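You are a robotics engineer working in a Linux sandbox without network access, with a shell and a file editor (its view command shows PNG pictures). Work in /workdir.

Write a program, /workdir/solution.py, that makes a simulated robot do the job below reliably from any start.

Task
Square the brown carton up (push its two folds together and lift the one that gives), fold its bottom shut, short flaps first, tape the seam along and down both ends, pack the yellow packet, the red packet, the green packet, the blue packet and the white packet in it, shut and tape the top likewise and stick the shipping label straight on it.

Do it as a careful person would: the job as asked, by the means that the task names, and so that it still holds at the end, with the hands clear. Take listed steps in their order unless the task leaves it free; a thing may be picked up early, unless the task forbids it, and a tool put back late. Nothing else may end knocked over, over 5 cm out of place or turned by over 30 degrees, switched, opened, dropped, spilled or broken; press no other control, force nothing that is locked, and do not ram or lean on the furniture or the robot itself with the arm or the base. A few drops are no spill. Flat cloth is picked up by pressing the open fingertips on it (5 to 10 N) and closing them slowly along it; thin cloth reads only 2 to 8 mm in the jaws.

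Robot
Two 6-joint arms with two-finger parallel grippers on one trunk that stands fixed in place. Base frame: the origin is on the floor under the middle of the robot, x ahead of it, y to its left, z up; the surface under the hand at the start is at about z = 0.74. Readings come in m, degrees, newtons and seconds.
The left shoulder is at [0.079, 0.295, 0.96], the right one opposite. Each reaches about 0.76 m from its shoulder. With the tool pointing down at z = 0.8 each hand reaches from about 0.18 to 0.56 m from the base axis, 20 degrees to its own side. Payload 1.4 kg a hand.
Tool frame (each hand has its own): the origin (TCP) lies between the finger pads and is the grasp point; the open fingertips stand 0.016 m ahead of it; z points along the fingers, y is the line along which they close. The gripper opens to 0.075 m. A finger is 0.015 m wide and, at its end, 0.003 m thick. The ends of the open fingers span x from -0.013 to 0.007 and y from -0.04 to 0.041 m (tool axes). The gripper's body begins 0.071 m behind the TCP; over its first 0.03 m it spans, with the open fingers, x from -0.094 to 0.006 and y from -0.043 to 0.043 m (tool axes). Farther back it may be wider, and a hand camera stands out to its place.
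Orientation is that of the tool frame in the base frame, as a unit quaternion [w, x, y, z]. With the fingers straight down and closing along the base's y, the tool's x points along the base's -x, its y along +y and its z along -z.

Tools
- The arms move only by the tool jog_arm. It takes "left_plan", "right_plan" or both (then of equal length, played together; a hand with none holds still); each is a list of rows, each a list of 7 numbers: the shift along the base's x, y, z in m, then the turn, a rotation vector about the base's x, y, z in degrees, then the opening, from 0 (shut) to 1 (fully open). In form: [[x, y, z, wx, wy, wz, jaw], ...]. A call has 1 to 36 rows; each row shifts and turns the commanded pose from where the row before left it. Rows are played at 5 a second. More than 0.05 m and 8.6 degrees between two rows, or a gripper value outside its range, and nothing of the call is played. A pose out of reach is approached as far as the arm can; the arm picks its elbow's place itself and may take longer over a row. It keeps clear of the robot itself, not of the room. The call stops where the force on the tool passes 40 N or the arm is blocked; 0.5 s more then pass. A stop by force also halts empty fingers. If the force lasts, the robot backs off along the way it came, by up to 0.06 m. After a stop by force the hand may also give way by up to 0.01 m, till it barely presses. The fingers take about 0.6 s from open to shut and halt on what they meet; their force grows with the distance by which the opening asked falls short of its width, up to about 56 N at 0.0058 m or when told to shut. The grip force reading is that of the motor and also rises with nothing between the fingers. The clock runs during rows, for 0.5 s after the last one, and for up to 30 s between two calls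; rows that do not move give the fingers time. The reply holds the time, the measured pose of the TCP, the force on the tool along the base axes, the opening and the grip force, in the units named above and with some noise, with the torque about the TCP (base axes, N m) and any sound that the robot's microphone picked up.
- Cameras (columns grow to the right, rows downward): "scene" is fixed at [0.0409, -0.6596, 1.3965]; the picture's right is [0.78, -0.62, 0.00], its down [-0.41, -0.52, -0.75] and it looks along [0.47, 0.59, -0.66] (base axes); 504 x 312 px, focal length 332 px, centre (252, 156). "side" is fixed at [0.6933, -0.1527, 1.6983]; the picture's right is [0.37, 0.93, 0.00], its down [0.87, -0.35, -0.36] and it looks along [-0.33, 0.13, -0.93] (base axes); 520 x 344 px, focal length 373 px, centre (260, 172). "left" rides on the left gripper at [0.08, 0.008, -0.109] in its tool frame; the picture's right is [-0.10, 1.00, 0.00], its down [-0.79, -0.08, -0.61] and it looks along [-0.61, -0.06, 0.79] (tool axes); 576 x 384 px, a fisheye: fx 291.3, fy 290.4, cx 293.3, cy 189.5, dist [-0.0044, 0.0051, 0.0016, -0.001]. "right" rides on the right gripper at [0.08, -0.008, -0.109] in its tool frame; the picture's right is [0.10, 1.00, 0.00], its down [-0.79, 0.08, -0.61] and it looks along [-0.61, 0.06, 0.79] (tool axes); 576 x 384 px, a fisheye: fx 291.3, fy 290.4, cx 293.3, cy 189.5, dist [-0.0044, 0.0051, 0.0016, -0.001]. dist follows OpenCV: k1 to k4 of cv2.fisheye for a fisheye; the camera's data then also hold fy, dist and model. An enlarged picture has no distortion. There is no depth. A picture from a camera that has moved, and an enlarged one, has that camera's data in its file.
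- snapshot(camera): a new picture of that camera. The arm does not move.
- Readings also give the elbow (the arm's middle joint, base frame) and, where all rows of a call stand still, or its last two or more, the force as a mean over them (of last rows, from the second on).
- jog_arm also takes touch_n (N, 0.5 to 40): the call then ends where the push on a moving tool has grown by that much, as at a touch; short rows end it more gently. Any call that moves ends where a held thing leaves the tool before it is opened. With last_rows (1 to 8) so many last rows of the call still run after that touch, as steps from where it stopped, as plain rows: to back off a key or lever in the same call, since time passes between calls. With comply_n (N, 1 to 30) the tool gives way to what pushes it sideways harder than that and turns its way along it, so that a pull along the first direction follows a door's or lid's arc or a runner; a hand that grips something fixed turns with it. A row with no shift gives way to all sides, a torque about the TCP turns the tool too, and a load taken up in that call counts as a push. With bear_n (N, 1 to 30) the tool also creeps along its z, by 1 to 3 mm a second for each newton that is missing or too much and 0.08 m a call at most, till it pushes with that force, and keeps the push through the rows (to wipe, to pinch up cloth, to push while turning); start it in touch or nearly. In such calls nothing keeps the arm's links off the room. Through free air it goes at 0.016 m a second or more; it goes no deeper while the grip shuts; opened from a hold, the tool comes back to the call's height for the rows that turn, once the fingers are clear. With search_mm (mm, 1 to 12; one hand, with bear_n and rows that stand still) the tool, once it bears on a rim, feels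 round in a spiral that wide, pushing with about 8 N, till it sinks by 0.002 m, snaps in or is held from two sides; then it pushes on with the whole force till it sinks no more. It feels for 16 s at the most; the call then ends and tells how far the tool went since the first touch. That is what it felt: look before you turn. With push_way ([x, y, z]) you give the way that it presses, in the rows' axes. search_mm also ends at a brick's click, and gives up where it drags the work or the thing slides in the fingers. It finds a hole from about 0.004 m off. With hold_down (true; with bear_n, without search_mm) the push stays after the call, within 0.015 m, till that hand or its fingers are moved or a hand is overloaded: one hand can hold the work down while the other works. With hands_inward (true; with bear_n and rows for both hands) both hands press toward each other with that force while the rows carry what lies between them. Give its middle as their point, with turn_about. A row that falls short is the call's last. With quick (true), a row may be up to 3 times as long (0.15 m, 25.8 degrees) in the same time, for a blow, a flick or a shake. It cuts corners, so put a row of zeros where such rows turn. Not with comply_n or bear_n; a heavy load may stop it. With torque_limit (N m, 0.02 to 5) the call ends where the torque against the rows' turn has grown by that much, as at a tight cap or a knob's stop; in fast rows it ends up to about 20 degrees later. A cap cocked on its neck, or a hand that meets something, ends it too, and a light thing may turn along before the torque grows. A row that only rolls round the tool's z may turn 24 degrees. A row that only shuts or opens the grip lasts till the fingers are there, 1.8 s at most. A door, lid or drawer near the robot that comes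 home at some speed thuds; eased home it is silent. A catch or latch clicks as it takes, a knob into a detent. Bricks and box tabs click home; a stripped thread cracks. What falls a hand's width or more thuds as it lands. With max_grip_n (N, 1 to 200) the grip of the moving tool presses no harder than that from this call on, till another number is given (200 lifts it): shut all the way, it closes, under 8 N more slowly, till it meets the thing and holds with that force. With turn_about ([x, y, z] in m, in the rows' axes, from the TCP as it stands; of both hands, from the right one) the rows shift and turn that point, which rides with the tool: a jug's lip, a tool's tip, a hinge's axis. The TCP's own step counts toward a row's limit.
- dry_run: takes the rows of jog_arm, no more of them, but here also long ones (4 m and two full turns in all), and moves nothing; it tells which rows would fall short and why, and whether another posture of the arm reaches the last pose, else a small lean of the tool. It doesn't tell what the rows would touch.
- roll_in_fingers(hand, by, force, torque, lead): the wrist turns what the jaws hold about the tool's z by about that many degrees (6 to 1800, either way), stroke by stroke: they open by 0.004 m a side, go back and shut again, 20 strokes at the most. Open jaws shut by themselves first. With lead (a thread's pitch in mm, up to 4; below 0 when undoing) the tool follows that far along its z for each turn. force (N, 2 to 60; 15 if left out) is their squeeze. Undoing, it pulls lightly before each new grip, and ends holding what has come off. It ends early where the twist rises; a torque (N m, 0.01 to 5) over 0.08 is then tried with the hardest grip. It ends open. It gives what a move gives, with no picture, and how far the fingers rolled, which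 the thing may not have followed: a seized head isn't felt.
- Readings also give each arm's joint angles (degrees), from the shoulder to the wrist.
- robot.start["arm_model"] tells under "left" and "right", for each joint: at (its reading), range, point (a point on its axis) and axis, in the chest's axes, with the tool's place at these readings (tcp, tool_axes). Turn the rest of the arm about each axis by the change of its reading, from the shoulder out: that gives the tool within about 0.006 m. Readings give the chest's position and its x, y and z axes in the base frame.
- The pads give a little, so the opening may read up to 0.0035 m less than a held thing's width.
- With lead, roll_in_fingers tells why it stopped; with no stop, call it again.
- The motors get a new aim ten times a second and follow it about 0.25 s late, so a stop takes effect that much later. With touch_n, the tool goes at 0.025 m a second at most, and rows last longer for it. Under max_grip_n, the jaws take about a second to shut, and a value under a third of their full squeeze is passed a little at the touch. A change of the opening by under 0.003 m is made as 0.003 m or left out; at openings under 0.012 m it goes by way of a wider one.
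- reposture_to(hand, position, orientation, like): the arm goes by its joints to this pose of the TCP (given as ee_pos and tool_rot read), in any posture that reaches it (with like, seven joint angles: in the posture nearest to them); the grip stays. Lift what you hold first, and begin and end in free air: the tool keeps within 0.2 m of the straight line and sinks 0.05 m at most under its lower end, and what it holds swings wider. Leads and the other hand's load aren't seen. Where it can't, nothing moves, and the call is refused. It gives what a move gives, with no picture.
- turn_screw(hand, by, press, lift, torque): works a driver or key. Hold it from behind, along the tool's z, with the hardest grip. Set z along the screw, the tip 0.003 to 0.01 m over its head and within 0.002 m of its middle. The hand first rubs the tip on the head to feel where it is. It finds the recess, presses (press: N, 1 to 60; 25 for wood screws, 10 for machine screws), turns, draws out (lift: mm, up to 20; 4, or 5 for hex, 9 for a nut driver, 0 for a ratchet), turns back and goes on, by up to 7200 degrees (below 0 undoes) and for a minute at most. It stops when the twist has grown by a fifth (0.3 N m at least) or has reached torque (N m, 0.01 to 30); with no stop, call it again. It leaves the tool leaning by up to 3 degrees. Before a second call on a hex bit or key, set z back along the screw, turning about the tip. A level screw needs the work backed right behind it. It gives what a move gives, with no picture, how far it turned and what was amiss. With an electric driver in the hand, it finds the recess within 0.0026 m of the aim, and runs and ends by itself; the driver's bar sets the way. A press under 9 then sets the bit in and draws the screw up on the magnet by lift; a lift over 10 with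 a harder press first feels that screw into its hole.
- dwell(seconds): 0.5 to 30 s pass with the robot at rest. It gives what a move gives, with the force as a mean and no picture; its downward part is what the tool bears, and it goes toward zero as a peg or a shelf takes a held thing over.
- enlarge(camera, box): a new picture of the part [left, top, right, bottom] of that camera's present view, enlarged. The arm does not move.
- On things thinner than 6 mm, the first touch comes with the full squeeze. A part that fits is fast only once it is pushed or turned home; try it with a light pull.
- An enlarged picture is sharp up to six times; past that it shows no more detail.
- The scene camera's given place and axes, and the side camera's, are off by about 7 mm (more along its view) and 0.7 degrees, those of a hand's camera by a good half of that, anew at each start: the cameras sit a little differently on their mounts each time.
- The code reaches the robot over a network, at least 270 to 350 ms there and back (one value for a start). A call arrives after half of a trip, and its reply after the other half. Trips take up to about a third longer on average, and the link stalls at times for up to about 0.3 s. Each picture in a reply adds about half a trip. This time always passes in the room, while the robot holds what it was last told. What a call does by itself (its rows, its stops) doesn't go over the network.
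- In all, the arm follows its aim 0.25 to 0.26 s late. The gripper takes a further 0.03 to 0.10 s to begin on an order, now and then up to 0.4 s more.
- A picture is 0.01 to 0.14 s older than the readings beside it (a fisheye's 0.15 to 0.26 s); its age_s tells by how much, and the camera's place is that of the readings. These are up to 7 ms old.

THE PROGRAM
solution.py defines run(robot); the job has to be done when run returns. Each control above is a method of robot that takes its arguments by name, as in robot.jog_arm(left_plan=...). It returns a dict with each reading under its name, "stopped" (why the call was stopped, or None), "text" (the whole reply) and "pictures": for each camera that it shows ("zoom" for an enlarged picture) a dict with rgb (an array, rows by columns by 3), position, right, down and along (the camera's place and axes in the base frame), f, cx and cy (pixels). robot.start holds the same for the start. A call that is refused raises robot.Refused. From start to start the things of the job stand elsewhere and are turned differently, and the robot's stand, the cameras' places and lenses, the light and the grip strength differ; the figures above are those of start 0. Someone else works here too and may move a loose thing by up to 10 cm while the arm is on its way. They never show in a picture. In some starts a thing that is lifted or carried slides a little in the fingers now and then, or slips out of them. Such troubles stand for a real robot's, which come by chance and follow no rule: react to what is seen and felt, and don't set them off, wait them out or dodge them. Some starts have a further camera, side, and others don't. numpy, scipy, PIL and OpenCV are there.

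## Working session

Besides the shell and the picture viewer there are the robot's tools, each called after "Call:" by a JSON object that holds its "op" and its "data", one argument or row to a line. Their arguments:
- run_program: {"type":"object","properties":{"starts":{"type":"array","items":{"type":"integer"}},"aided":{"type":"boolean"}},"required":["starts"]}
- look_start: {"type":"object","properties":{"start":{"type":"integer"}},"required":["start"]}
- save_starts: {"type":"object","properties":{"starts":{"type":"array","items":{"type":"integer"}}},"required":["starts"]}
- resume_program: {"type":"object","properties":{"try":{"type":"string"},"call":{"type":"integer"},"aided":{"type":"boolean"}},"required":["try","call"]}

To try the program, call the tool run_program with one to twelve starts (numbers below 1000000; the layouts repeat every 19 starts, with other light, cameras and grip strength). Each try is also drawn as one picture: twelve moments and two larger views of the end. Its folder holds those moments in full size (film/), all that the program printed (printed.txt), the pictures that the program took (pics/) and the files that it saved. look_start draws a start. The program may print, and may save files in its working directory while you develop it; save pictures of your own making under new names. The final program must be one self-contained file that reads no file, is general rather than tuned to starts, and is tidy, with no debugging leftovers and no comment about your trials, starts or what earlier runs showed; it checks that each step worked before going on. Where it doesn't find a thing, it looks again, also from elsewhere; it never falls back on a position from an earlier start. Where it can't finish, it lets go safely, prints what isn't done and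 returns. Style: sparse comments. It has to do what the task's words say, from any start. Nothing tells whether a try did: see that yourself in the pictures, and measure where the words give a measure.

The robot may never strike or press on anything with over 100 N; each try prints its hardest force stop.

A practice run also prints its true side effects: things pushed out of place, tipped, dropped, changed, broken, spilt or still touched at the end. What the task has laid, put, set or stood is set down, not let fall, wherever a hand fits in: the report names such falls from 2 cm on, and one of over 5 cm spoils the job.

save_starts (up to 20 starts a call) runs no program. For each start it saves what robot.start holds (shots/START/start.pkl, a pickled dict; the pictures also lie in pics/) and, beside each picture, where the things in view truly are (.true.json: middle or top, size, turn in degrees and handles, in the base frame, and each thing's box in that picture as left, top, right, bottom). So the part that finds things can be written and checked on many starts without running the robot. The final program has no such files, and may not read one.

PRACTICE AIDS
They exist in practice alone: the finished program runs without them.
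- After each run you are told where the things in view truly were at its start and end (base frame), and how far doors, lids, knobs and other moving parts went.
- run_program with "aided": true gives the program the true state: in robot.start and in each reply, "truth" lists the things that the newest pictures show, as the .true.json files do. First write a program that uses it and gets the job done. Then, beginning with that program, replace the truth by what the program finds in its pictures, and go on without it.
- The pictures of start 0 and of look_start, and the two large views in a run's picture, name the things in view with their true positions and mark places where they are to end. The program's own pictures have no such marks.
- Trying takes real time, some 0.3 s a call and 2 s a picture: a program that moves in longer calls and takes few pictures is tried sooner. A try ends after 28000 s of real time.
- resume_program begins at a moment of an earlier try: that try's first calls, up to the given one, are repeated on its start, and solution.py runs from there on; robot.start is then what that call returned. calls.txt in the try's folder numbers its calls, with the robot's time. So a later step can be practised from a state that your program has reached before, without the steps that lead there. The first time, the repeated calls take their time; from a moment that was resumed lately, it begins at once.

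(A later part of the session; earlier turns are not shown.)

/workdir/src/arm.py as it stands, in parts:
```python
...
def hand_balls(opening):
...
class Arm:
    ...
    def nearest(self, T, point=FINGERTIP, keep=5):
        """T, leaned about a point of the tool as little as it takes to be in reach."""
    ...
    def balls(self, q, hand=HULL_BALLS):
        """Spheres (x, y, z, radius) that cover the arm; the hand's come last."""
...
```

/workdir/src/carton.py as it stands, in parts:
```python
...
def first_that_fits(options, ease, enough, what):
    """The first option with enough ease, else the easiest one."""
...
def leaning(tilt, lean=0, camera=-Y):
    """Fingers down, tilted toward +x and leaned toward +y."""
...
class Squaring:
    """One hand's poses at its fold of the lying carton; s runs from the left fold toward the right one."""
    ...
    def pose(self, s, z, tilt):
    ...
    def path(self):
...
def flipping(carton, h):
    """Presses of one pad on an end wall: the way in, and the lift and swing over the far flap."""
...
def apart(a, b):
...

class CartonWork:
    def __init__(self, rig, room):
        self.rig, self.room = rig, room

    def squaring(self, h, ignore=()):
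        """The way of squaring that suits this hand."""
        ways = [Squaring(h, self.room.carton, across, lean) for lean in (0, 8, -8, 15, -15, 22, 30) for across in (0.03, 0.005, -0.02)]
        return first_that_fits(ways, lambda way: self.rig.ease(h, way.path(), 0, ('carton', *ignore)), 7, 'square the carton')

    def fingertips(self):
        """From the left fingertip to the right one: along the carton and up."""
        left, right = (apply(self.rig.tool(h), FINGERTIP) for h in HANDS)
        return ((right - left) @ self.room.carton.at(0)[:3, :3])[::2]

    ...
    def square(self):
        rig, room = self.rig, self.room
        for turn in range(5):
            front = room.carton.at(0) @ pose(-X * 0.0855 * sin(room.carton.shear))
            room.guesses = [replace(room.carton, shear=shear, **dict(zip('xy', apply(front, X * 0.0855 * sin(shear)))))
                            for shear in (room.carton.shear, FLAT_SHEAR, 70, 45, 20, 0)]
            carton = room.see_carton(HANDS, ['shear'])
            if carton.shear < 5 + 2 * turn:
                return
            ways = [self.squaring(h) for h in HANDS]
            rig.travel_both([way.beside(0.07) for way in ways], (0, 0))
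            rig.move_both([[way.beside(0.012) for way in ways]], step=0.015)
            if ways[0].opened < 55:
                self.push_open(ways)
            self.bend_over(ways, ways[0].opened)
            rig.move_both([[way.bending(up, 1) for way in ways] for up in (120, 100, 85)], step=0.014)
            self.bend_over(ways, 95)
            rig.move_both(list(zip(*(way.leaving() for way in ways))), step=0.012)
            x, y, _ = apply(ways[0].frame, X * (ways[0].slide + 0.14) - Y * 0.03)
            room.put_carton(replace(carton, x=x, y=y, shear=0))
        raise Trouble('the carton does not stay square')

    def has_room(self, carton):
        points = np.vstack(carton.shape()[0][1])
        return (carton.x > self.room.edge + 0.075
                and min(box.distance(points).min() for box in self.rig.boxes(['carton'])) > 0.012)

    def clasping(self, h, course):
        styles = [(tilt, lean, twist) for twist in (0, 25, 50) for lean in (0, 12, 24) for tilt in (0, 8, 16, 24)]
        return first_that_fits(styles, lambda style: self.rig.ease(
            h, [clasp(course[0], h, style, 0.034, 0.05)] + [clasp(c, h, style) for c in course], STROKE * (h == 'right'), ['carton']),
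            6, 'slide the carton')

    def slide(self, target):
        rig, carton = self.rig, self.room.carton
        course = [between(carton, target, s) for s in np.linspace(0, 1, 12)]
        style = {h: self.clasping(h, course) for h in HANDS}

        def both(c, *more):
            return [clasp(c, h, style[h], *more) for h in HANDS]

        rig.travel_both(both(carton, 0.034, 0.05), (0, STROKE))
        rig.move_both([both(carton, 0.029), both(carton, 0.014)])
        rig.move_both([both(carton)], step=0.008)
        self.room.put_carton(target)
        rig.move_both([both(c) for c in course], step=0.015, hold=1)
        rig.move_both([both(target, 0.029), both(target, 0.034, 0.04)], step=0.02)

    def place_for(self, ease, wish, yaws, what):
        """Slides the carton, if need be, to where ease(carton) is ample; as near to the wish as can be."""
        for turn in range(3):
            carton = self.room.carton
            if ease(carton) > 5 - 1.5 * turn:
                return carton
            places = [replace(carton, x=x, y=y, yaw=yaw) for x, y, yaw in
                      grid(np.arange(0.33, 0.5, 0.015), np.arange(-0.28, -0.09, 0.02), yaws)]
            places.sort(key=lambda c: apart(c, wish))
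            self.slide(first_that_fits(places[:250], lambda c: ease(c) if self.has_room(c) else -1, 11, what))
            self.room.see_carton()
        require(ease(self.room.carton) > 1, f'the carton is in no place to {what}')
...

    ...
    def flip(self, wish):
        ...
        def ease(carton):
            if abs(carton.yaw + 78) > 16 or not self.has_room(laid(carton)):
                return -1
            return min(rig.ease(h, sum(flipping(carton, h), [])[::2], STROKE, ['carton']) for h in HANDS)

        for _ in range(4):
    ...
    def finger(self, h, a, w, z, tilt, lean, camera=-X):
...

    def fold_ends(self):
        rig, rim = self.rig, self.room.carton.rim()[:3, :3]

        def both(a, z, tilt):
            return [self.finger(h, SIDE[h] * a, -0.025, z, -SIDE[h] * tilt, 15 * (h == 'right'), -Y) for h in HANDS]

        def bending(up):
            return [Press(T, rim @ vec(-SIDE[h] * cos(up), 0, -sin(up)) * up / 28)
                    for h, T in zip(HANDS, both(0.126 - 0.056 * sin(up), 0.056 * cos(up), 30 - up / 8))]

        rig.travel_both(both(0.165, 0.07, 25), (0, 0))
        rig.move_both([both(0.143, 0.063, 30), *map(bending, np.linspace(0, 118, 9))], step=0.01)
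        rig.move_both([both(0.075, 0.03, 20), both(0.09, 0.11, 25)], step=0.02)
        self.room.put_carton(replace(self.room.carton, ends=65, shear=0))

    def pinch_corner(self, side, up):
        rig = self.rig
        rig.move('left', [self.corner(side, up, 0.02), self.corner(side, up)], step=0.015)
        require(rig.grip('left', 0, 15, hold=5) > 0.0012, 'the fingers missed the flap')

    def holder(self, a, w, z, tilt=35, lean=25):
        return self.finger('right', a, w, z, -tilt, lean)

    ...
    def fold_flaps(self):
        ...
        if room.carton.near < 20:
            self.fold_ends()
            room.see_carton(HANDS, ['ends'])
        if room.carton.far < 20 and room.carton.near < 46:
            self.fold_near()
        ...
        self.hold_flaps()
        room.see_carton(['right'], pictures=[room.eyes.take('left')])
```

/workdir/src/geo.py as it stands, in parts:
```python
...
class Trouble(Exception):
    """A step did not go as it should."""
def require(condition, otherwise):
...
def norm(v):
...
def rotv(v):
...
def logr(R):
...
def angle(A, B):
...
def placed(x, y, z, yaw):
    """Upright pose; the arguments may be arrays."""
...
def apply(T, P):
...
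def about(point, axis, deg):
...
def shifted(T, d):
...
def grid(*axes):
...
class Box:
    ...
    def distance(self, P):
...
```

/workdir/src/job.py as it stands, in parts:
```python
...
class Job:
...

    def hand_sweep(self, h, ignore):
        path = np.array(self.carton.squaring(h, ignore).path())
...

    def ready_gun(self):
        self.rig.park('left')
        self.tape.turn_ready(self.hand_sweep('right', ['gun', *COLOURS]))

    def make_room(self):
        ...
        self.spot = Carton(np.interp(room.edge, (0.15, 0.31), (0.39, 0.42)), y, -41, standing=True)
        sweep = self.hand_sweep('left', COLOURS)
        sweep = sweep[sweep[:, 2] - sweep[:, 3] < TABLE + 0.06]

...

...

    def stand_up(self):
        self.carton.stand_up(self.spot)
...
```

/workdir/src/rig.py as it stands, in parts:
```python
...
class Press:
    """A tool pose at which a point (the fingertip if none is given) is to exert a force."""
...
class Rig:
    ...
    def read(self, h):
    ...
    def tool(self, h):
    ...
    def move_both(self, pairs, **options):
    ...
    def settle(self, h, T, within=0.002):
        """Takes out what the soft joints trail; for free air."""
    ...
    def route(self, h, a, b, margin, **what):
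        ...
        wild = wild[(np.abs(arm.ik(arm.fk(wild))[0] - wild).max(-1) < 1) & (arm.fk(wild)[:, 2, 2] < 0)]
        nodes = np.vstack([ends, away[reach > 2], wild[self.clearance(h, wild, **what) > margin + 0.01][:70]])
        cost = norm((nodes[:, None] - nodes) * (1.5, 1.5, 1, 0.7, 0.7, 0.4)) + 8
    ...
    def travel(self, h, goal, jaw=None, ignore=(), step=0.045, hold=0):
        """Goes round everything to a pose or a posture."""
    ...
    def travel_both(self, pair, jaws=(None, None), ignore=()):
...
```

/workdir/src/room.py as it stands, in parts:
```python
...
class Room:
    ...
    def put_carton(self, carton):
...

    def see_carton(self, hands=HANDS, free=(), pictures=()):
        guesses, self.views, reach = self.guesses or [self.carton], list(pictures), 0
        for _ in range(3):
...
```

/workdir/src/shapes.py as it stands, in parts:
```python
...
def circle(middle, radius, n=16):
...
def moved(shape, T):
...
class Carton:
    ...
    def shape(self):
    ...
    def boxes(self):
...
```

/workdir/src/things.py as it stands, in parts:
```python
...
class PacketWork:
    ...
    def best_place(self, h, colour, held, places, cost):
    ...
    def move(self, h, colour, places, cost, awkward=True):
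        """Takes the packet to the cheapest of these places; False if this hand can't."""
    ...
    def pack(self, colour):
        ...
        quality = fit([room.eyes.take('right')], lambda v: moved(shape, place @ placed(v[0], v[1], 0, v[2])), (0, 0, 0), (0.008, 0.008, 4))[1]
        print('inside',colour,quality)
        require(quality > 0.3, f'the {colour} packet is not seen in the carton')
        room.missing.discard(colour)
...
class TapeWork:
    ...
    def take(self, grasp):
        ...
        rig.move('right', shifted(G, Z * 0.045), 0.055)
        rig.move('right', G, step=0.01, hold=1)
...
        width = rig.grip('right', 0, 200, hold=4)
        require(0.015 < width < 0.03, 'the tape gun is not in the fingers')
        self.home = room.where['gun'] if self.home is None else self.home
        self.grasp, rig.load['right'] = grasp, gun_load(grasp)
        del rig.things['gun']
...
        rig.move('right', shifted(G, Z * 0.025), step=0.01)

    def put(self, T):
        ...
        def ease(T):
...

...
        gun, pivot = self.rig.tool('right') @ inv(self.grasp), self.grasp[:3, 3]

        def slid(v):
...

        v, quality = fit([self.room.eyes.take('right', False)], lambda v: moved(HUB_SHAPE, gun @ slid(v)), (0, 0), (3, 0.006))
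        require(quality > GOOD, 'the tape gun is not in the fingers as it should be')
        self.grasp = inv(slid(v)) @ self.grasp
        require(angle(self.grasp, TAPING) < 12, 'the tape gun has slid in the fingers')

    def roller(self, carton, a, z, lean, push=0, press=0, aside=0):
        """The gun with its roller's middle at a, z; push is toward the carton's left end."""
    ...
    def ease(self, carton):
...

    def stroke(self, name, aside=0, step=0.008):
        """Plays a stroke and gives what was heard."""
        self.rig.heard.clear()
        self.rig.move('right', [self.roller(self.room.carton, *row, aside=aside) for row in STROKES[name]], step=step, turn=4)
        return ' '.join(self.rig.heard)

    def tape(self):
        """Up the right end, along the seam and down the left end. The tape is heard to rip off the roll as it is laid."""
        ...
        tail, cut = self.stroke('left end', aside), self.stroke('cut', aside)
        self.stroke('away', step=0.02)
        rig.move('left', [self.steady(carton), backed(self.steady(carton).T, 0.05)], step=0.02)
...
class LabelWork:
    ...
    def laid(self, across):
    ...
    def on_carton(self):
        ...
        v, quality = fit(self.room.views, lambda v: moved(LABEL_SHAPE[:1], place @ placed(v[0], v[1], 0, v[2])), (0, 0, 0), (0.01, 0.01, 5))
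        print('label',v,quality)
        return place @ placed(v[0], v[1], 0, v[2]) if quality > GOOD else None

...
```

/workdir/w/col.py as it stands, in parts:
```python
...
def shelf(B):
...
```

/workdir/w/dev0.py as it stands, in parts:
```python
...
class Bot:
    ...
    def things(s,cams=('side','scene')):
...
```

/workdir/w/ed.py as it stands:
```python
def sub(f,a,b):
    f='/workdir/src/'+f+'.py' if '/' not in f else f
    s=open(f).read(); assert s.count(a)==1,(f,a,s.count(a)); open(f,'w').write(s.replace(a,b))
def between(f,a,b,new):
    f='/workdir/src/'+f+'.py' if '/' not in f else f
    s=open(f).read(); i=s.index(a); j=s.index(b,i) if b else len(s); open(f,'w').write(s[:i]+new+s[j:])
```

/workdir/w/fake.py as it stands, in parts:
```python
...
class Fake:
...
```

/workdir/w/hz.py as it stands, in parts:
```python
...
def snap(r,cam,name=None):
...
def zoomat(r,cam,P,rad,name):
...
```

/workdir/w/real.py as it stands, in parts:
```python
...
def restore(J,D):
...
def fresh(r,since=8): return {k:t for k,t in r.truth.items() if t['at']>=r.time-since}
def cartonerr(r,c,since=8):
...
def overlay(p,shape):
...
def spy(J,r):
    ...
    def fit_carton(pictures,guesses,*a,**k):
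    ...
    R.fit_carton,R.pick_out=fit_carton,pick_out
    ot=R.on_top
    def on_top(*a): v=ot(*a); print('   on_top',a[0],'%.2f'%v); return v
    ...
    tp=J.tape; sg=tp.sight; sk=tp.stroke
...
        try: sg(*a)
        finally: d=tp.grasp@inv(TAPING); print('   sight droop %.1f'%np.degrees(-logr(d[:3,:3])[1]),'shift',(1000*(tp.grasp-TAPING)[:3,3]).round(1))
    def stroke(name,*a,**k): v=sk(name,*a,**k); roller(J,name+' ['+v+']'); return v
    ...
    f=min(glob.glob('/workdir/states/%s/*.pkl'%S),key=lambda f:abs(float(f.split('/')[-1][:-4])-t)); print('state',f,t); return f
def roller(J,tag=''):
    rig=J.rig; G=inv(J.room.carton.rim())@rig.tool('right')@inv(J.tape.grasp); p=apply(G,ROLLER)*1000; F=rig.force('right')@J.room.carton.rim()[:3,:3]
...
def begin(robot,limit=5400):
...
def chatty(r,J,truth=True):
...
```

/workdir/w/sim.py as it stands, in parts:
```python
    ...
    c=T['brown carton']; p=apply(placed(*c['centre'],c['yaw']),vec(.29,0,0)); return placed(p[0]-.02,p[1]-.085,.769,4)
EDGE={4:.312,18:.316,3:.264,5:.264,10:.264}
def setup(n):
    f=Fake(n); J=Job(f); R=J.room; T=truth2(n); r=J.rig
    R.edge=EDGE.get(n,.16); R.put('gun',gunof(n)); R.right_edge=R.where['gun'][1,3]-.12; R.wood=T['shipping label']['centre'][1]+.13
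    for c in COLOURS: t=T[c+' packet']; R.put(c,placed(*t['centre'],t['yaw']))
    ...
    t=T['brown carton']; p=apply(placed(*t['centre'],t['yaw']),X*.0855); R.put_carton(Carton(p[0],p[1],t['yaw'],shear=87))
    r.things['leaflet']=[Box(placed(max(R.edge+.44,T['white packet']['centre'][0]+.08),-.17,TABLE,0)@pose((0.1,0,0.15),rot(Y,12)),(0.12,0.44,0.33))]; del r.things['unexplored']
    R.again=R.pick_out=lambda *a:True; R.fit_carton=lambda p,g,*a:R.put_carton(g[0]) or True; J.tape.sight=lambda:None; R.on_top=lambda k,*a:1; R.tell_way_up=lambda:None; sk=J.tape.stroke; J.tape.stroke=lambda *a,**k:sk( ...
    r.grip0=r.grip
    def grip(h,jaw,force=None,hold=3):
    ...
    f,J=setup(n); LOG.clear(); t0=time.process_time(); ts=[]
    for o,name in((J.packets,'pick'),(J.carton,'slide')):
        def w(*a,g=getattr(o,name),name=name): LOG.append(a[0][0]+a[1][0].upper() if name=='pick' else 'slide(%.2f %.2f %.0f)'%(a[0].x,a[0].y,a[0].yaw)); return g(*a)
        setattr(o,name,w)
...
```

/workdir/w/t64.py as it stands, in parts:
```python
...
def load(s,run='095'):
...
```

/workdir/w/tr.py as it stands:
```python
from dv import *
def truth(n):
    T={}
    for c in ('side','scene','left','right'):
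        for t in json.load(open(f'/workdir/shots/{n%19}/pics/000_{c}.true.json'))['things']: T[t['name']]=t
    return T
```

View /workdir/m.png

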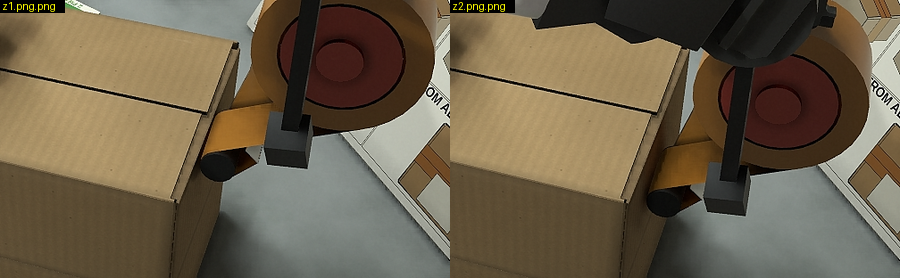

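```bash
cd /workdir
cd w; cat > e1.py <<'E'
from ed import *
sub('things',"""        rig.move('right', G, step=0.01, hold=1)
        width = rig.grip('right', 0, 200, hold=4)
""","""        rig.move('right', G, step=0.01, hold=1)
        rig.settle('right', G)
        width = rig.grip('right', 0, 200, hold=4)
""")
sub('things',"""        del rig.things['gun']
        rig.move('right', shifted(G, Z * 0.025), step=0.01)
""","""        del rig.things['gun']
        if grasp is TAPING:
            self.grasp = pose(grasp[:3, 3], rotv(Y * logr((inv(room.where['gun']) @ rig.tool('right') @ inv(grasp))[:3, :3])) @ grasp[:3, :3])
            self.sight(lambda v: pose(Z * v / 1000))
        rig.move('right', shifted(G, Z * 0.025), step=0.01)
""")
between('things','    def sight(self):','    def roller(','''    def sight(self, motion=None):
        """Allows for where the gun sits in the fingers: along its handle, and drooping or else moved as given."""
        gun, pivot = self.rig.tool('right') @ inv(self.grasp), self.grasp[:3, 3]

        def slid(v):
            return (motion(v[0]) if motion else about(pivot, Y, v[0])) @ pose(X * v[1])

        v, quality = fit([self.room.eyes.take('right', False)], lambda v: moved(HUB_SHAPE, gun @ slid(v)), (0, 0), (3, 0.006))
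        require(quality > GOOD, 'the tape gun is not in the fingers as it should be')
        self.grasp = inv(slid(v)) @ self.grasp
        require(angle(self.grasp, TAPING) < 12, 'the tape gun has slid in the fingers')

''')
sub('/workdir/w/real.py',"""    def sight():
        try: sg()""","""    def sight(*a):
        try: sg(*a)""")
E
python3 e1.py; cd ..; cat > solution.py <<'E'
import sys; sys.path.insert(0,'/workdir/w')
import real
from real import *
def run(robot):
    r,J,k=real.begin(robot); rig,room,tp=J.rig,J.room,J.tape; c=room.carton
    chatty(r,J,False); tp.take(TAPING); del rig.play
    rig.travel('right',tp.roller(c,*STROKES['ready'][0]).T,hold=1); tp.sight()
    p=room.eyes.take('left'); G=rig.tool('right')@inv(tp.grasp)
    cv2.imwrite('left.png',cv2.resize(overlay(p,[('x',[apply(G,circle(ROLLER+Z*s,.012)) for s in(-.024,.024)]+[apply(c.rim(),[(.124,0,0),(0,0,0)])])])[40:260,150:450],None,fx=2,fy=2))
    def row(*a,aside=0):
        rig.heard.clear(); rig.move('right',tp.roller(c,*a,aside=aside),step=.008,turn=4)
        snap(r,'scene'); t=fresh(r,1.5); g=t.get('red tape gun')
        roller(J,str(a)+str(rig.heard)); print('          ',g and ((apply(inv(c.rim()),g['centre'])*1000).round(),g.get('tilt')),'model',(apply(inv(c.rim())@rig.tool('right')@inv(tp.grasp),0*Z)*1000).round())
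    row(.165,-.052,-3); row(.14,-.052,-3)
    for z in (-.052,-.052,-.042,-.032,-.022,-.01): row(.136,z,-3,6.5)
    zoomat(r,'scene',apply(c.rim(),(.13,0,-.02)),.1,'z1')
E
```

```text
(no output)
```

Call:
{"op": "resume_program", "data": {
  "try": "095_start10",
  "call": 169,
  "aided": true
}}

```text
start 10: the program ran to its end; ended at 476 s after 29 calls; force stops 0; side effects: ct carton back bottom is still touched; ct carton front bottom is still touched; ct gun is still touched; picture: runs/097_start10/film.png
truly, at the start (base frame, m): brown carton middle [0.392, -0.066, 0.742], turned -72.0 degrees; yellow packet middle [0.336, 0.105, 0.757], turned -1.0 degrees; brown carton inside top [0.349, -0.079, 0.828], turned -72.0 degrees; red packet middle [0.393, 0.21, 0.757], turned -61.0 degrees; green packet middle [0.54, 0.125, 0.757], turned 115.0 degrees; blue packet middle [0.556, 0.329, 0.757], turned 123.0 degrees; white packet middle [0.61, -0.027, 0.757], turned -96.0 degrees; shipping label middle [0.709, 0.185, 0.815], turned -72.0 degrees; brown carton left bottom flap middle [0.295, -0.06, 0.749], turned to 0.0 degrees (shut 90.0, open 0.0); brown carton front bottom flap middle [0.302, -0.094, 0.742], turned to 0.0 degrees (shut 90.0, open 0.0); brown carton left wall middle [0.381, -0.032, 0.749], turned to 2.0 degrees (shut 90.0, open 0.0); brown carton left top flap middle [0.467, -0.005, 0.749], turned to 0.0 degrees (shut 90.0, open 0.0); brown carton back bottom flap middle [0.354, -0.256, 0.752], turned to 0.0 degrees (shut 90.0, open 0.0); brown carton front top flap middle [0.481, -0.037, 0.742], turned to 0.0 degrees (shut 90.0, open 0.0); brown carton back wall middle [0.444, -0.227, 0.752], turned to 178.0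 degrees (shut 90.0, open 0.0); brown carton back top flap middle [0.533, -0.199, 0.752], turned to 0.0 degrees (shut 90.0, open 0.0)
truly, at the end (base frame, m): brown carton middle [0.357, -0.211, 0.876], turned -44.0 degrees; yellow packet middle [0.303, 0.128, 0.757], turned -99.0 degrees; brown carton inside top [0.417, -0.148, 0.921], turned -44.0 degrees; red packet middle [0.393, 0.21, 0.757], turned -61.0 degrees; green packet middle [0.54, 0.125, 0.757], turned 115.0 degrees; blue packet middle [0.556, 0.329, 0.757], turned 123.0 degrees; white packet middle [0.587, 0.219, 0.757], turned -9.0 degrees; shipping label middle [0.709, 0.185, 0.815], turned -72.0 degrees; brown carton left bottom flap middle [0.361, -0.095, 0.923], turned to 90.0 degrees (shut 90.0, open 0.0); red tape gun middle [0.552, -0.286, 1.058], turned 108.0 degrees; brown carton left wall middle [0.33, -0.065, 0.876], turned to 88.8 degrees (shut 90.0, open 0.0); brown carton back bottom flap middle [0.45, -0.119, 0.928], turned to 89.4 degrees (shut 90.0, open 0.0); brown carton front bottom flap middle [0.387, -0.18, 0.927], turned to 90.3 degrees (shut 90.0, open 0.0); brown carton back wall middle [0.48, -0.088, 0.876], turned to 91.2 degrees (shut 90.0, open 0.0); brown carton left top flap middle [0.33, -0.065, 0.786], turned to -0.0 degrees (shut 90.0, open 0.0); brown carton right bottom flap middle [0.475, -0.203, 0.923], turned to 90.0 degrees (shut 90.0, open 0.0)
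truly, parts that move: brown carton left bottom flap turns from 90 (shut) to 0 (open) degrees: 0 at the start, 0 to 90 on the way, 90 at the end; brown carton front bottom flap turns from 90 (shut) to 0 (open) degrees: 0 at the start, 0 to 90.3 on the way, 90.3 at the end; brown carton left wall turns from 90 (shut) to 0 (open) degrees: 2 at the start, 2 to 88.8 on the way, 88.8 at the end; brown carton left top flap turns from 90 (shut) to 0 (open) degrees: 0 at the start, 0 to 0 on the way, -0 at the end; brown carton back bottom flap turns from 90 (shut) to 0 (open) degrees: 0 at the start, 0 to 89.4 on the way, 89.4 at the end; brown carton front top flap turns from 90 (shut) to 0 (open) degrees: 0 at the start, 0 to 0 on the way, 0 at the end; brown carton back wall turns from 90 (shut) to 0 (open) degrees: 178 at the start, 91.2 to 178 on the way, 91.2 at the end; brown carton back top flap turns from 90 (shut) to 0 (open) degrees: 0 at the start, 0 to 0 on the way, 0 at the end
```

```bash
cd /workdir; ./lc . . 60 150; cd $(./last); python3 ../../w/mont.py /workdir/m.png 2 500 z1.png left.png
```

```text
state /workdir/states/10/437.8.pkl 437.8
 #170 r[ 0.547 -0.464 0.849] e[ 3 -1 2] 1° F[-10 5 0]
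 #171 see gun True [ 0.563 -0.417] err[1 2 0] dyaw0.2
 #172 r[ 0.547 -0.456 0.794] e[-3 1 2] 1° F[-2 0 3]
 #173 r[ 0.55 -0.458 0.748] e[ 0 -1 2] 1° F[-1 0 3]
 #174 r[ 0.549 -0.457 0.746] e[ 0 -1 1] 1° F[-9 5 1]
 #175 r[ 0.549 -0.457 0.744] e[-1 0 -1] 0° F[ 7 -5 0]
 sight droop 0.2 shift [0.3 0. 1.8]
 #177 r[ 0.551 -0.459 0.769] e[ -7 -8 -13] 3° F[ 2 -3 -8]
 sight droop 0.9 shift [0.5 0. 1.8]
 roller (0.165, -0.052, -3)[] a157 w-3 z-52 lean-5 side0 yaw0 F[ 7. 2. -2.] tq[-0.02 0.26 0.06] o0.0218
 (array([218., -6., 86.]), 90) model [218. -2. 83.]
 roller (0.14, -0.052, -3)[] a136 w-3 z-54 lean-4 side0 yaw1 F[ 8. 3. -2.] tq[-0.07 0.16 0.07] o0.0218
 (array([195., -6., 84.]), 90) model [195. -1. 82.]
 roller (0.136, -0.052, -3, 6.5)['rip'] a130 w-2 z-52 lean-3 side-0 yaw1 F[13. 2. -4.] tq[-0.14 -0.86 -0.15] o0.0218
 (array([190., -7., 88.]), 91) model [188. -2. 84.]
 roller (0.136, -0.052, -3, 6.5)[] a130 w-3 z-52 lean-3 side-0 yaw1 F[13. 3. -3.] tq[-0.18 -0.86 -0.12] o0.0218
 (array([190., -6., 88.]), 91) model [188. -2. 84.]
 roller (0.136, -0.042, -3, 6.5)[] a130 w-1 z-44 lean-3 side-0 yaw1 F[ 7. 1. -9.] tq[ 0. -1. -0.1] o0.0218
 (array([190., -5., 96.]), 91) model [188. -0. 92.]
 roller (0.136, -0.032, -3, 6.5)['rip'] a131 w-1 z-32 lean-3 side-0 yaw1 F[ 6. 1. -8.] tq[ 0.01 -1.01 -0.17] o0.0218
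 (array([189., -6., 108.]), 91) model [188. -1. 104.]
 roller (0.136, -0.022, -3, 6.5)[] a130 w-1 z-23 lean-3 side-0 yaw1 F[ 6. 2. -8.] tq[ 0.02 -0.99 -0.18] o0.0218
 (array([190., -5., 116.]), 91) model [188. -1. 113.]
 roller (0.136, -0.01, -3, 6.5)['rip'] a131 w-1 z-11 lean-3 side-0 yaw1 F[ 6. 2. -8.] tq[ 0. -1.05 -0.11] o0.0218
 (array([189., -6., 130.]), 91) model [188. -1. 125.]
```

View /workdir/m.png

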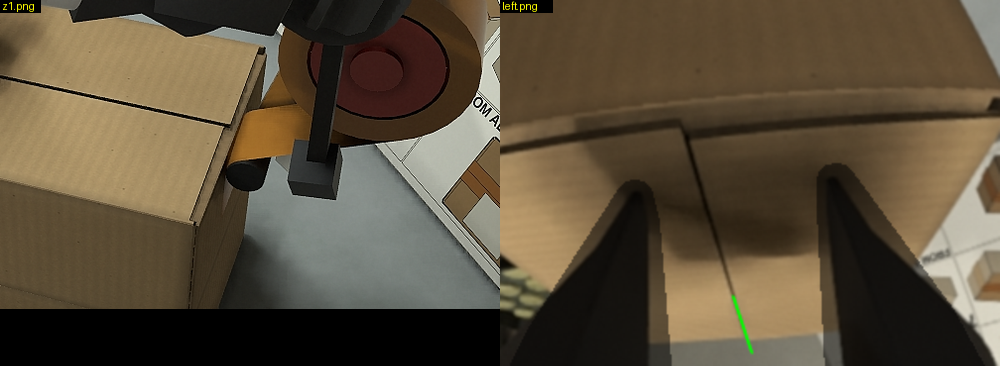

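```bash
cd /workdir; python3 w/mont.py m.png 2 900 runs/095_start9/fit149.jpg runs/095_start8/fit161.jpg runs/095_start7/fit258.jpg runs/095_start10/fit166.jpg
```

```text
(no output)
```

View /workdir/m.png

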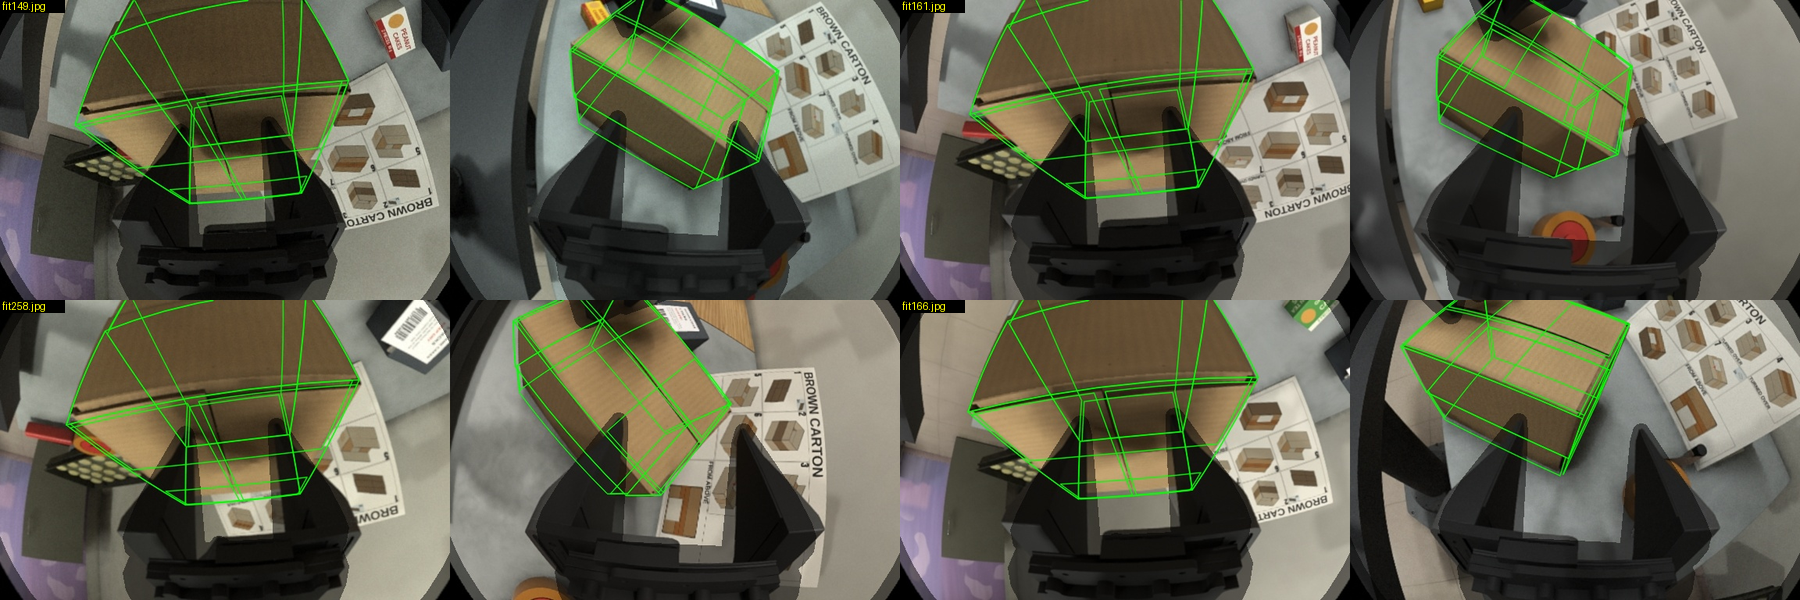

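```bash
cd /workdir/w; cat > t70.py <<'E'
from ld import *
import pickle, real
from job import *
J=Job(Fake(0))
class R_: pass
for f in sorted(glob.glob('/workdir/runs/095*/fit*.pkl')):
    pics,g,a,k,D,T=pickle.load(open(f,'rb'))
    if len(pics)!=2 or g[0].far!=90 or pics[0].name!='left' or norm(pics[0].T[:2,3]-(g[0].x,g[0].y))>.25 or pics[0].T[2,3]>g[0].rim()[2,3]+.1: continue
    r=R_(); r.truth=T; r.time=max(t['at'] for t in T.values()); s=f[14:]
    for P in (pics,pics[1:]):
        real.restore(J,D); J.room.fit_carton(P,g,*a,**k); s+=' | q%.2f '%J.room.quality+real.cartonerr(r,J.room.carton,12).split('tilt')[0]
    print(s)
E
python3 t70.py
```

```text
095_start10/fit166.pkl | q0.75 err[ 0 -2 -1] dyaw0.5  | q0.94 err[ 4  2 -1] dyaw1.0 
095_start10/fit212.pkl | q0.66 err[ 1 -2 -1] dyaw0.4  | q0.89 err[-3  5 -1] dyaw0.7 
095_start10/fit255.pkl | q0.74 err[ 1 -1 -1] dyaw0.4  | q0.96 err[ 1  3 -1] dyaw-0.5 
095_start6/fit198.pkl | q0.64 err[ 0 -6 -1] dyaw0.3  | q0.89 err[ 5  2 -1] dyaw1.4 
095_start6/fit430.pkl | q0.75 err[ 1 -2  1] dyaw-0.9  | q0.80 err[ 5 -5  1] dyaw-0.4 
095_start7/fit258.pkl | q0.56 err[ 1 -3 -1] dyaw3.6  | q0.82 err[ 8  1 -1] dyaw2.5 
095_start8/fit161.pkl | q0.64 err[-2 -3 -1] dyaw3.9  | q0.82 err[ 3  2 -1] dyaw-0.1 
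095_start8/fit220.pkl | q0.81 err[-4 -9 -1] dyaw-3.5  | q0.94 err[-2 -3 -1] dyaw-2.0 
095_start8/fit467.pkl | q0.76 err[-1 -4  1] dyaw-0.0  | q0.90 err[ 2 -5  1] dyaw-0.4 
095_start9/fit149.pkl | q0.65 err[ 2  3 -1] dyaw4.5  | q0.91 err[ 4  7 -1] dyaw1.2 
095_start9/fit391.pkl | q0.68 err[1 1 1] dyaw0.1  | q0.82 err[ 6 -3  1] dyaw0.4 
```

```bash
cd /workdir/w; cat > e1.py <<'E'
from ed import *
sub('carton',"room.see_carton(['right'], pictures=[room.eyes.take('left')])","room.see_carton(['right', 'right'])")
sub('room',"def see_carton(self, hands=HANDS, free=(), pictures=()):","def see_carton(self, hands=HANDS, free=()):")
sub('room',"self.guesses or [self.carton], list(pictures), 0","self.guesses or [self.carton], [], 0")
sub('rig',"away[reach > 2]","away[reach > 3.5]")
between('carton','    def fold_ends(self):','    def pinch_corner','''    def fold_ends(self):
        """Each hand in turn pushes its short flap well past level, while the other keeps the carton from sliding."""
        rig, carton = self.rig, self.room.carton

        def at(h, a, z, tilt):
            return self.finger(h, SIDE[h] * a, -0.025, z, -SIDE[h] * tilt, 15 * (h == 'right'), -Y)

        def bending(h, up):
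            force = carton.rim()[:3, :3] @ vec(-SIDE[h] * cos(up), 0, -sin(up)) * up / 28
            return Press(at(h, 0.126 - 0.056 * sin(up), 0.056 * cos(up), 30 - up / 8), force)

        rig.travel_both([at(h, 0.165, 0.07, 25) for h in HANDS], (0, 0))
        for h, other, tilt in (('right', 'left', 38), ('left', 'right', 20)):
            brace = [at(other, 0.155, 0.06, tilt), at(other, 0.148, -0.014, tilt), at(other, 0.127, -0.014, tilt)]
            rig.move(other, brace, step=0.015)
            rig.move(h, [at(h, 0.143, 0.063, 30), *(bending(h, up) for up in np.linspace(0, 118, 9))], step=0.01)
            rig.move(h, [at(h, 0.075, 0.03, 20), at(h, 0.09, 0.11, 25)], step=0.02)
            rig.move(other, brace[::-1], step=0.02)
        self.room.put_carton(replace(carton, ends=60, shear=0))
        require(apart(carton, self.room.see_carton()) < 0.04, 'the carton slid away from the fingers')

''')
sub('carton',"""            self.fold_ends()
            room.see_carton(HANDS, ['ends'])
""","""            self.fold_ends()
""")
between('carton','    def squaring(self, h, ignore=()):','    def fingertips','''    def squaring(self, h, carton, ignore=()):
        """How easily this hand squares the carton, and the way that suits it."""
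        best = -1, None
        for lean, across in itertools.product((0, 8, -8, 15, -15, 22, 30), (0.03, 0.005, -0.02)):
            way = Squaring(h, carton, across, lean)
            best = max(best, (self.rig.ease(h, way.path(), 0, ('carton', *ignore)), way), key=lambda tried: tried[0])
            if best[0] >= 8:
                break
        return best

    def squaring_ease(self, carton, ignore=()):
        """The carton rises as it opens, so it must not reach under the robot's shelf."""
        off_shelf = 1000 * (outline_of(carton)[:, 0].min() - 0.155)
        return min(off_shelf, *(1.4 * self.squaring(h, carton, ignore)[0] for h in HANDS)) if off_shelf > 0 else -1

''')
sub('carton','''class CartonWork:''','''def outline_of(carton):
    return np.vstack(carton.shape()[0][1])


class CartonWork:''')
sub('carton',"""            ways = [self.squaring(h) for h in HANDS]
""","""            if carton.shear > 80:
                carton = self.place_for(self.squaring_ease, carton, (carton.yaw, -80, -90), 'square it')
            ways = [self.squaring(h, carton)[1] for h in HANDS]
            require(all(ways), 'there is no room to square the carton')
""")
between('carton','    def has_room(self, carton):','    def clasping','''    def room_round(self, carton, ignore=()):
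        """Ease for the room that the carton has from things and from the table's edge."""
        points = outline_of(carton)
        return 500 * min(carton.x - self.room.edge - 0.06, *(box.distance(points).min() for box in self.rig.boxes(('carton', *ignore))))

''')
between('carton','    def slide(self, target):',"        style = {h: self.clasping",'''    def drag(self, course):
        """Two fingertips on the flat carton take it along."""
        rig = self.rig

        def both(carton, z=0.0, force=0):
            tips = {h: carton.at(TABLE + 0.008 + z) @ tip(vec(SIDE[h] * 0.11, 0.03, 0), leaning(-20 * SIDE[h])) for h in HANDS}
            return [Press(rig.arm[h].nearest(tips[h], keep=8), -Z * force) for h in HANDS]

        rig.travel_both([press.T for press in both(course[0], 0.05)], (0, 0))
        rig.move_both([both(course[0], 0.012), both(course[0], 0, 7)], step=0.008, hold=1)
        self.room.put_carton(course[-1])
        rig.move_both([both(carton, 0, 7) for carton in course], step=0.01, hold=1)
        rig.move_both([both(course[-1], 0.005), both(course[-1], 0.05)], step=0.015)

    def slide(self, course):
        rig, carton, target = self.rig, course[0], course[-1]
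''')
between('carton','    def place_for(self','    def stand_up','''    def best_place(self, ease, wish, yaws, what, ignore=()):
        """A place with ample ease(carton), as near to the wish as can be, or the present one if none is much better."""
        carton = self.room.carton
        places = [replace(carton, x=x, y=y, yaw=yaw) for x, y, yaw in grid(np.arange(0.33, 0.5, 0.015), np.arange(-0.28, -0.09, 0.02), yaws)]
        places.sort(key=lambda c: apart(c, wish))

        def worth(place):
            if place is carton:
                return 2 * ease(carton) - 1
            room = self.room_round(place, ignore)
            return min(room, ease(place)) if room > 1 else -1

        return first_that_fits([carton] + places[:300], worth, 10, what)

    def place_for(self, ease, wish, yaws, what):
        """Slides the carton to the best place, if need be."""
        for turn in range(4):
            carton = self.room.carton
            target = carton if ease(carton) > max(5 - 2 * turn, 1) else self.best_place(ease, wish, yaws, what)
            if target is carton:
                return carton
            (self.drag if carton.shear > 80 else self.slide)([between(carton, target, s) for s in np.linspace(0, 1, 12)])
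            self.room.see_carton()
        raise Trouble(f'the carton is in no place to {what}')

''')
sub('carton',"""            if abs(carton.yaw + 78) > 16 or not self.has_room(laid(carton)):
                return -1
            return min(rig.ease(h, sum(flipping(carton, h), [])[::2], STROKE, ['carton']) for h in HANDS)
""","""            if abs(carton.yaw + 78) > 16:
                return -1
            return min(self.room_round(laid(carton)) + 2, *(rig.ease(h, sum(flipping(carton, h), [])[::2], STROKE, ['carton']) for h in HANDS))
""")
between('job','    def hand_sweep','    def ready_gun','''    def hand_sweep(self, h):
        """The spheres that this hand will pass through in squaring the carton."""
        work, flat, loose = self.carton, self.room.carton, ('gun', *COLOURS)
        place = work.best_place(lambda c: work.squaring_ease(c, loose), flat, (flat.yaw, -80, -90), 'square the carton', loose)
        path = np.array(work.squaring(h, place, loose)[1].path())
        return self.rig.arm[h].balls(self.rig.arm[h].ik(path)[0], hand_balls(0)).reshape(-1, 4)

''')
sub('job',"self.hand_sweep('right', ['gun', *COLOURS])","self.hand_sweep('right')")
sub('job',"self.hand_sweep('left', COLOURS)","self.hand_sweep('left')")
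sub('things',"def stroke(self, name, aside=0, step=0.008):","def stroke(self, name, aside=0):")
sub('things',"""        self.rig.heard.clear()
""","""        self.rig.heard.clear()
        step = {'right end': 0.005, 'left end': 0.005, 'away': 0.02, 'ready': 0.015}.get(name, 0.008)
""")
sub('things',"self.stroke('away', step=0.02)","self.stroke('away')")
sub('things',"        print('inside',colour,quality)\n","")
sub('things',"        print('label',v,quality)\n","")
sub('/workdir/w/real.py',"    ot=R.on_top","""    import things as th
    if not hasattr(th,'fit0'): th.fit0=th.fit
    def fit(*a,**k):
        v=th.fit0(*a,**k)
        if len(a[2])==3: print('   fit3',np.round(v[0],3),'q%.2f'%v[1])
        return v
    th.fit=fit
    ot=R.on_top""")
s=open('sim.py').read()
s=s.replace("J.tape.sight=lambda:None","J.tape.sight=lambda *a:None; things.fit=lambda p,f,v,s:(vec(*v),1)")
s=s.replace("r.things['leaflet']=[Box(placed(max(R.edge+.44,T['white packet']['centre'][0]+.08),-.17,TABLE,0)@pose((0.1,0,0.15),rot(Y,12)),(0.12,0.44,0.33))]","r.things['leaflet']=[Box(placed(max(T['white packet']['centre'][0]+.06,R.edge+.43),R.wood-.49,TABLE,0)@LEAFLET_SLOPE@pose((0.15,0,-0.045)),(0.32,0.44,0.1))]")
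s=s.replace("(J.carton,'slide'))","(J.carton,'slide'),(J.carton,'drag'))").replace("'slide(%.2f %.2f %.0f)'%(a[0].x,a[0].y,a[0].yaw)","name+'(%.2f %.2f %.0f)'%(a[0][-1].x,a[0][-1].y,a[0][-1].yaw)")
s=s.replace("10:.264}","10:.264,2:.216,6:.216}").replace("R.right_edge=R.where['gun'][1,3]-.12; R.wood=T['shipping label']['centre'][1]+.13","R.wood={0:.3,1:.352,2:.304,3:.2,4:.296,6:.196,7:.196,8:.344,9:.3,10:.352}.get(n,round((T['shipping label']['centre'][1]+.145)/.05)*.05); R.wood=max(R.wood,.2); R.right_edge=R.wood-.9")
open('sim.py','w').write(s)
E
python3 e1.py
(python3 sim.py 0 1 2 3 4 5 6 7 8 9 > /tmp/s1.txt 2>&1 &  python3 sim.py 10 11 12 13 14 15 16 17 18 > /tmp/s2.txt 2>&1; wait); cat /tmp/s1.txt /tmp/s2.txt | sed 's/ | |/ ||/g;s/ | |/ ||/g' | cut -c1-330
```

```text
0 | lG lW || || | slide(0.42 -0.18 -75) || rY | lR rR | lG rG | lB rB | lW rW || || | t [994] cpu 16
1 || | slide(0.41 -0.18 -80) || | slide(0.41 -0.18 -75) || lY rY | lR rR | lG rG | lB rB | lW rW || || | t [990] cpu 16
2 | lG rW lW || slide(0.41 -0.18 -80) || | slide(0.42 -0.18 -75) || lY rY | lR rR | lG rG | lB rB | lW rW || || | t [1037] cpu 17
3 | lY lG rW lW || || | slide(0.42 -0.18 -75) || rY | rR | lG rG | lB rB | lW rW || || | t [1024] cpu 15
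4 | lY rW lW || | slide(0.41 -0.18 -40) || slide(0.42 -0.18 -75) || lY rY | lR rR | lG rG | lB rB | lW rW || || | t [1041] cpu 16
5 | lY lG rW lW || || | slide(0.42 -0.18 -75) || lY rY | rR | lG rG | lB rB | lW rW || || | t [1037] cpu 16
6 | lY lG rW lW || slide(0.47 -0.28 -80) || | slide(0.42 -0.18 -75) || lY rY | rR | lG rG | lB rB | lW rW || || | t [1044] cpu 17
7 FAIL sticking the label on : there is no room to take the label ['stick:431', 'lay:404', 'f1:27', 'first_that_fits:14', '_r:34', 'require:26']
7 | lW | drag(0.33 -0.26 -94) | slide(0.36 -0.28 -90) || | slide(0.41 -0.18 -80) || lY rY | rR | rG | lB rB | lW rW || | t [875] cpu 16
8 | lW || slide(0.41 -0.18 -80) || | slide(0.42 -0.18 -75) || rY | lR rR | lG rG | lB rB | lW rW || || | t [972] cpu 16
9 | lW || slide(0.39 -0.22 -80) || | slide(0.41 -0.18 -75) || rY | lR rR | lG rG | lB rB | lW rW || || | t [985] cpu 20
10 | lY lW || || | slide(0.42 -0.18 -75) || rY | lR rR | lG rG | lB rB | lW rW || || | t [1001] cpu 14
11 | lY rW lW || || | slide(0.42 -0.18 -75) || lY rY | lR rR | lG rG | lB rB | lW rW || || | t [1039] cpu 20
12 || | slide(0.39 -0.22 -80) || | slide(0.41 -0.18 -75) || lY rY | lR rR | lG rG | lB rB | lW rW || || | t [994] cpu 18
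13 | lG rW lW || slide(0.36 -0.24 -90) || | slide(0.42 -0.18 -75) || lY rY | lR rR | lG rG | lB rB | lW rW || || | t [1074] cpu 20
14 | lG rW lW || slide(0.36 -0.24 -90) || | slide(0.42 -0.18 -75) || lY rY | rR | lG rG | lB rB | lW rW || || | t [1042] cpu 19
15 FAIL sticking the label on : hand out of reach: other arm, row 3 ['stick:431', 'lay:415', 'dab:388', 'move:118', 'play:113']
15 | lY lG lW || slide(0.36 -0.28 -90) || | slide(0.41 -0.18 -75) || lY rY | lR rR | lG rG | lB rB | lW rW || | take the lab 2 t [943] cpu 21
16 | lG lW | drag(0.35 -0.20 -80) | slide(0.39 -0.22 -80) || | slide(0.41 -0.18 -75) || lY rY | lR rR | lG rG | lB rB | lW rW || || | t [1043] cpu 21
17 move the tap 1 | lG lW || slide(0.41 -0.18 -80) || | slide(0.42 -0.16 -75) || rY | lR rR | lG rG | lB rB | lW rW || || | t [1045] cpu 18
18 | lY lG rW lW || slide(0.45 -0.28 -90) | slide(0.41 -0.18 -40) || slide(0.42 -0.18 -75) || rY | lR rR | lG rG | lB rB | lW rW || || | t [1080] cpu 16
```

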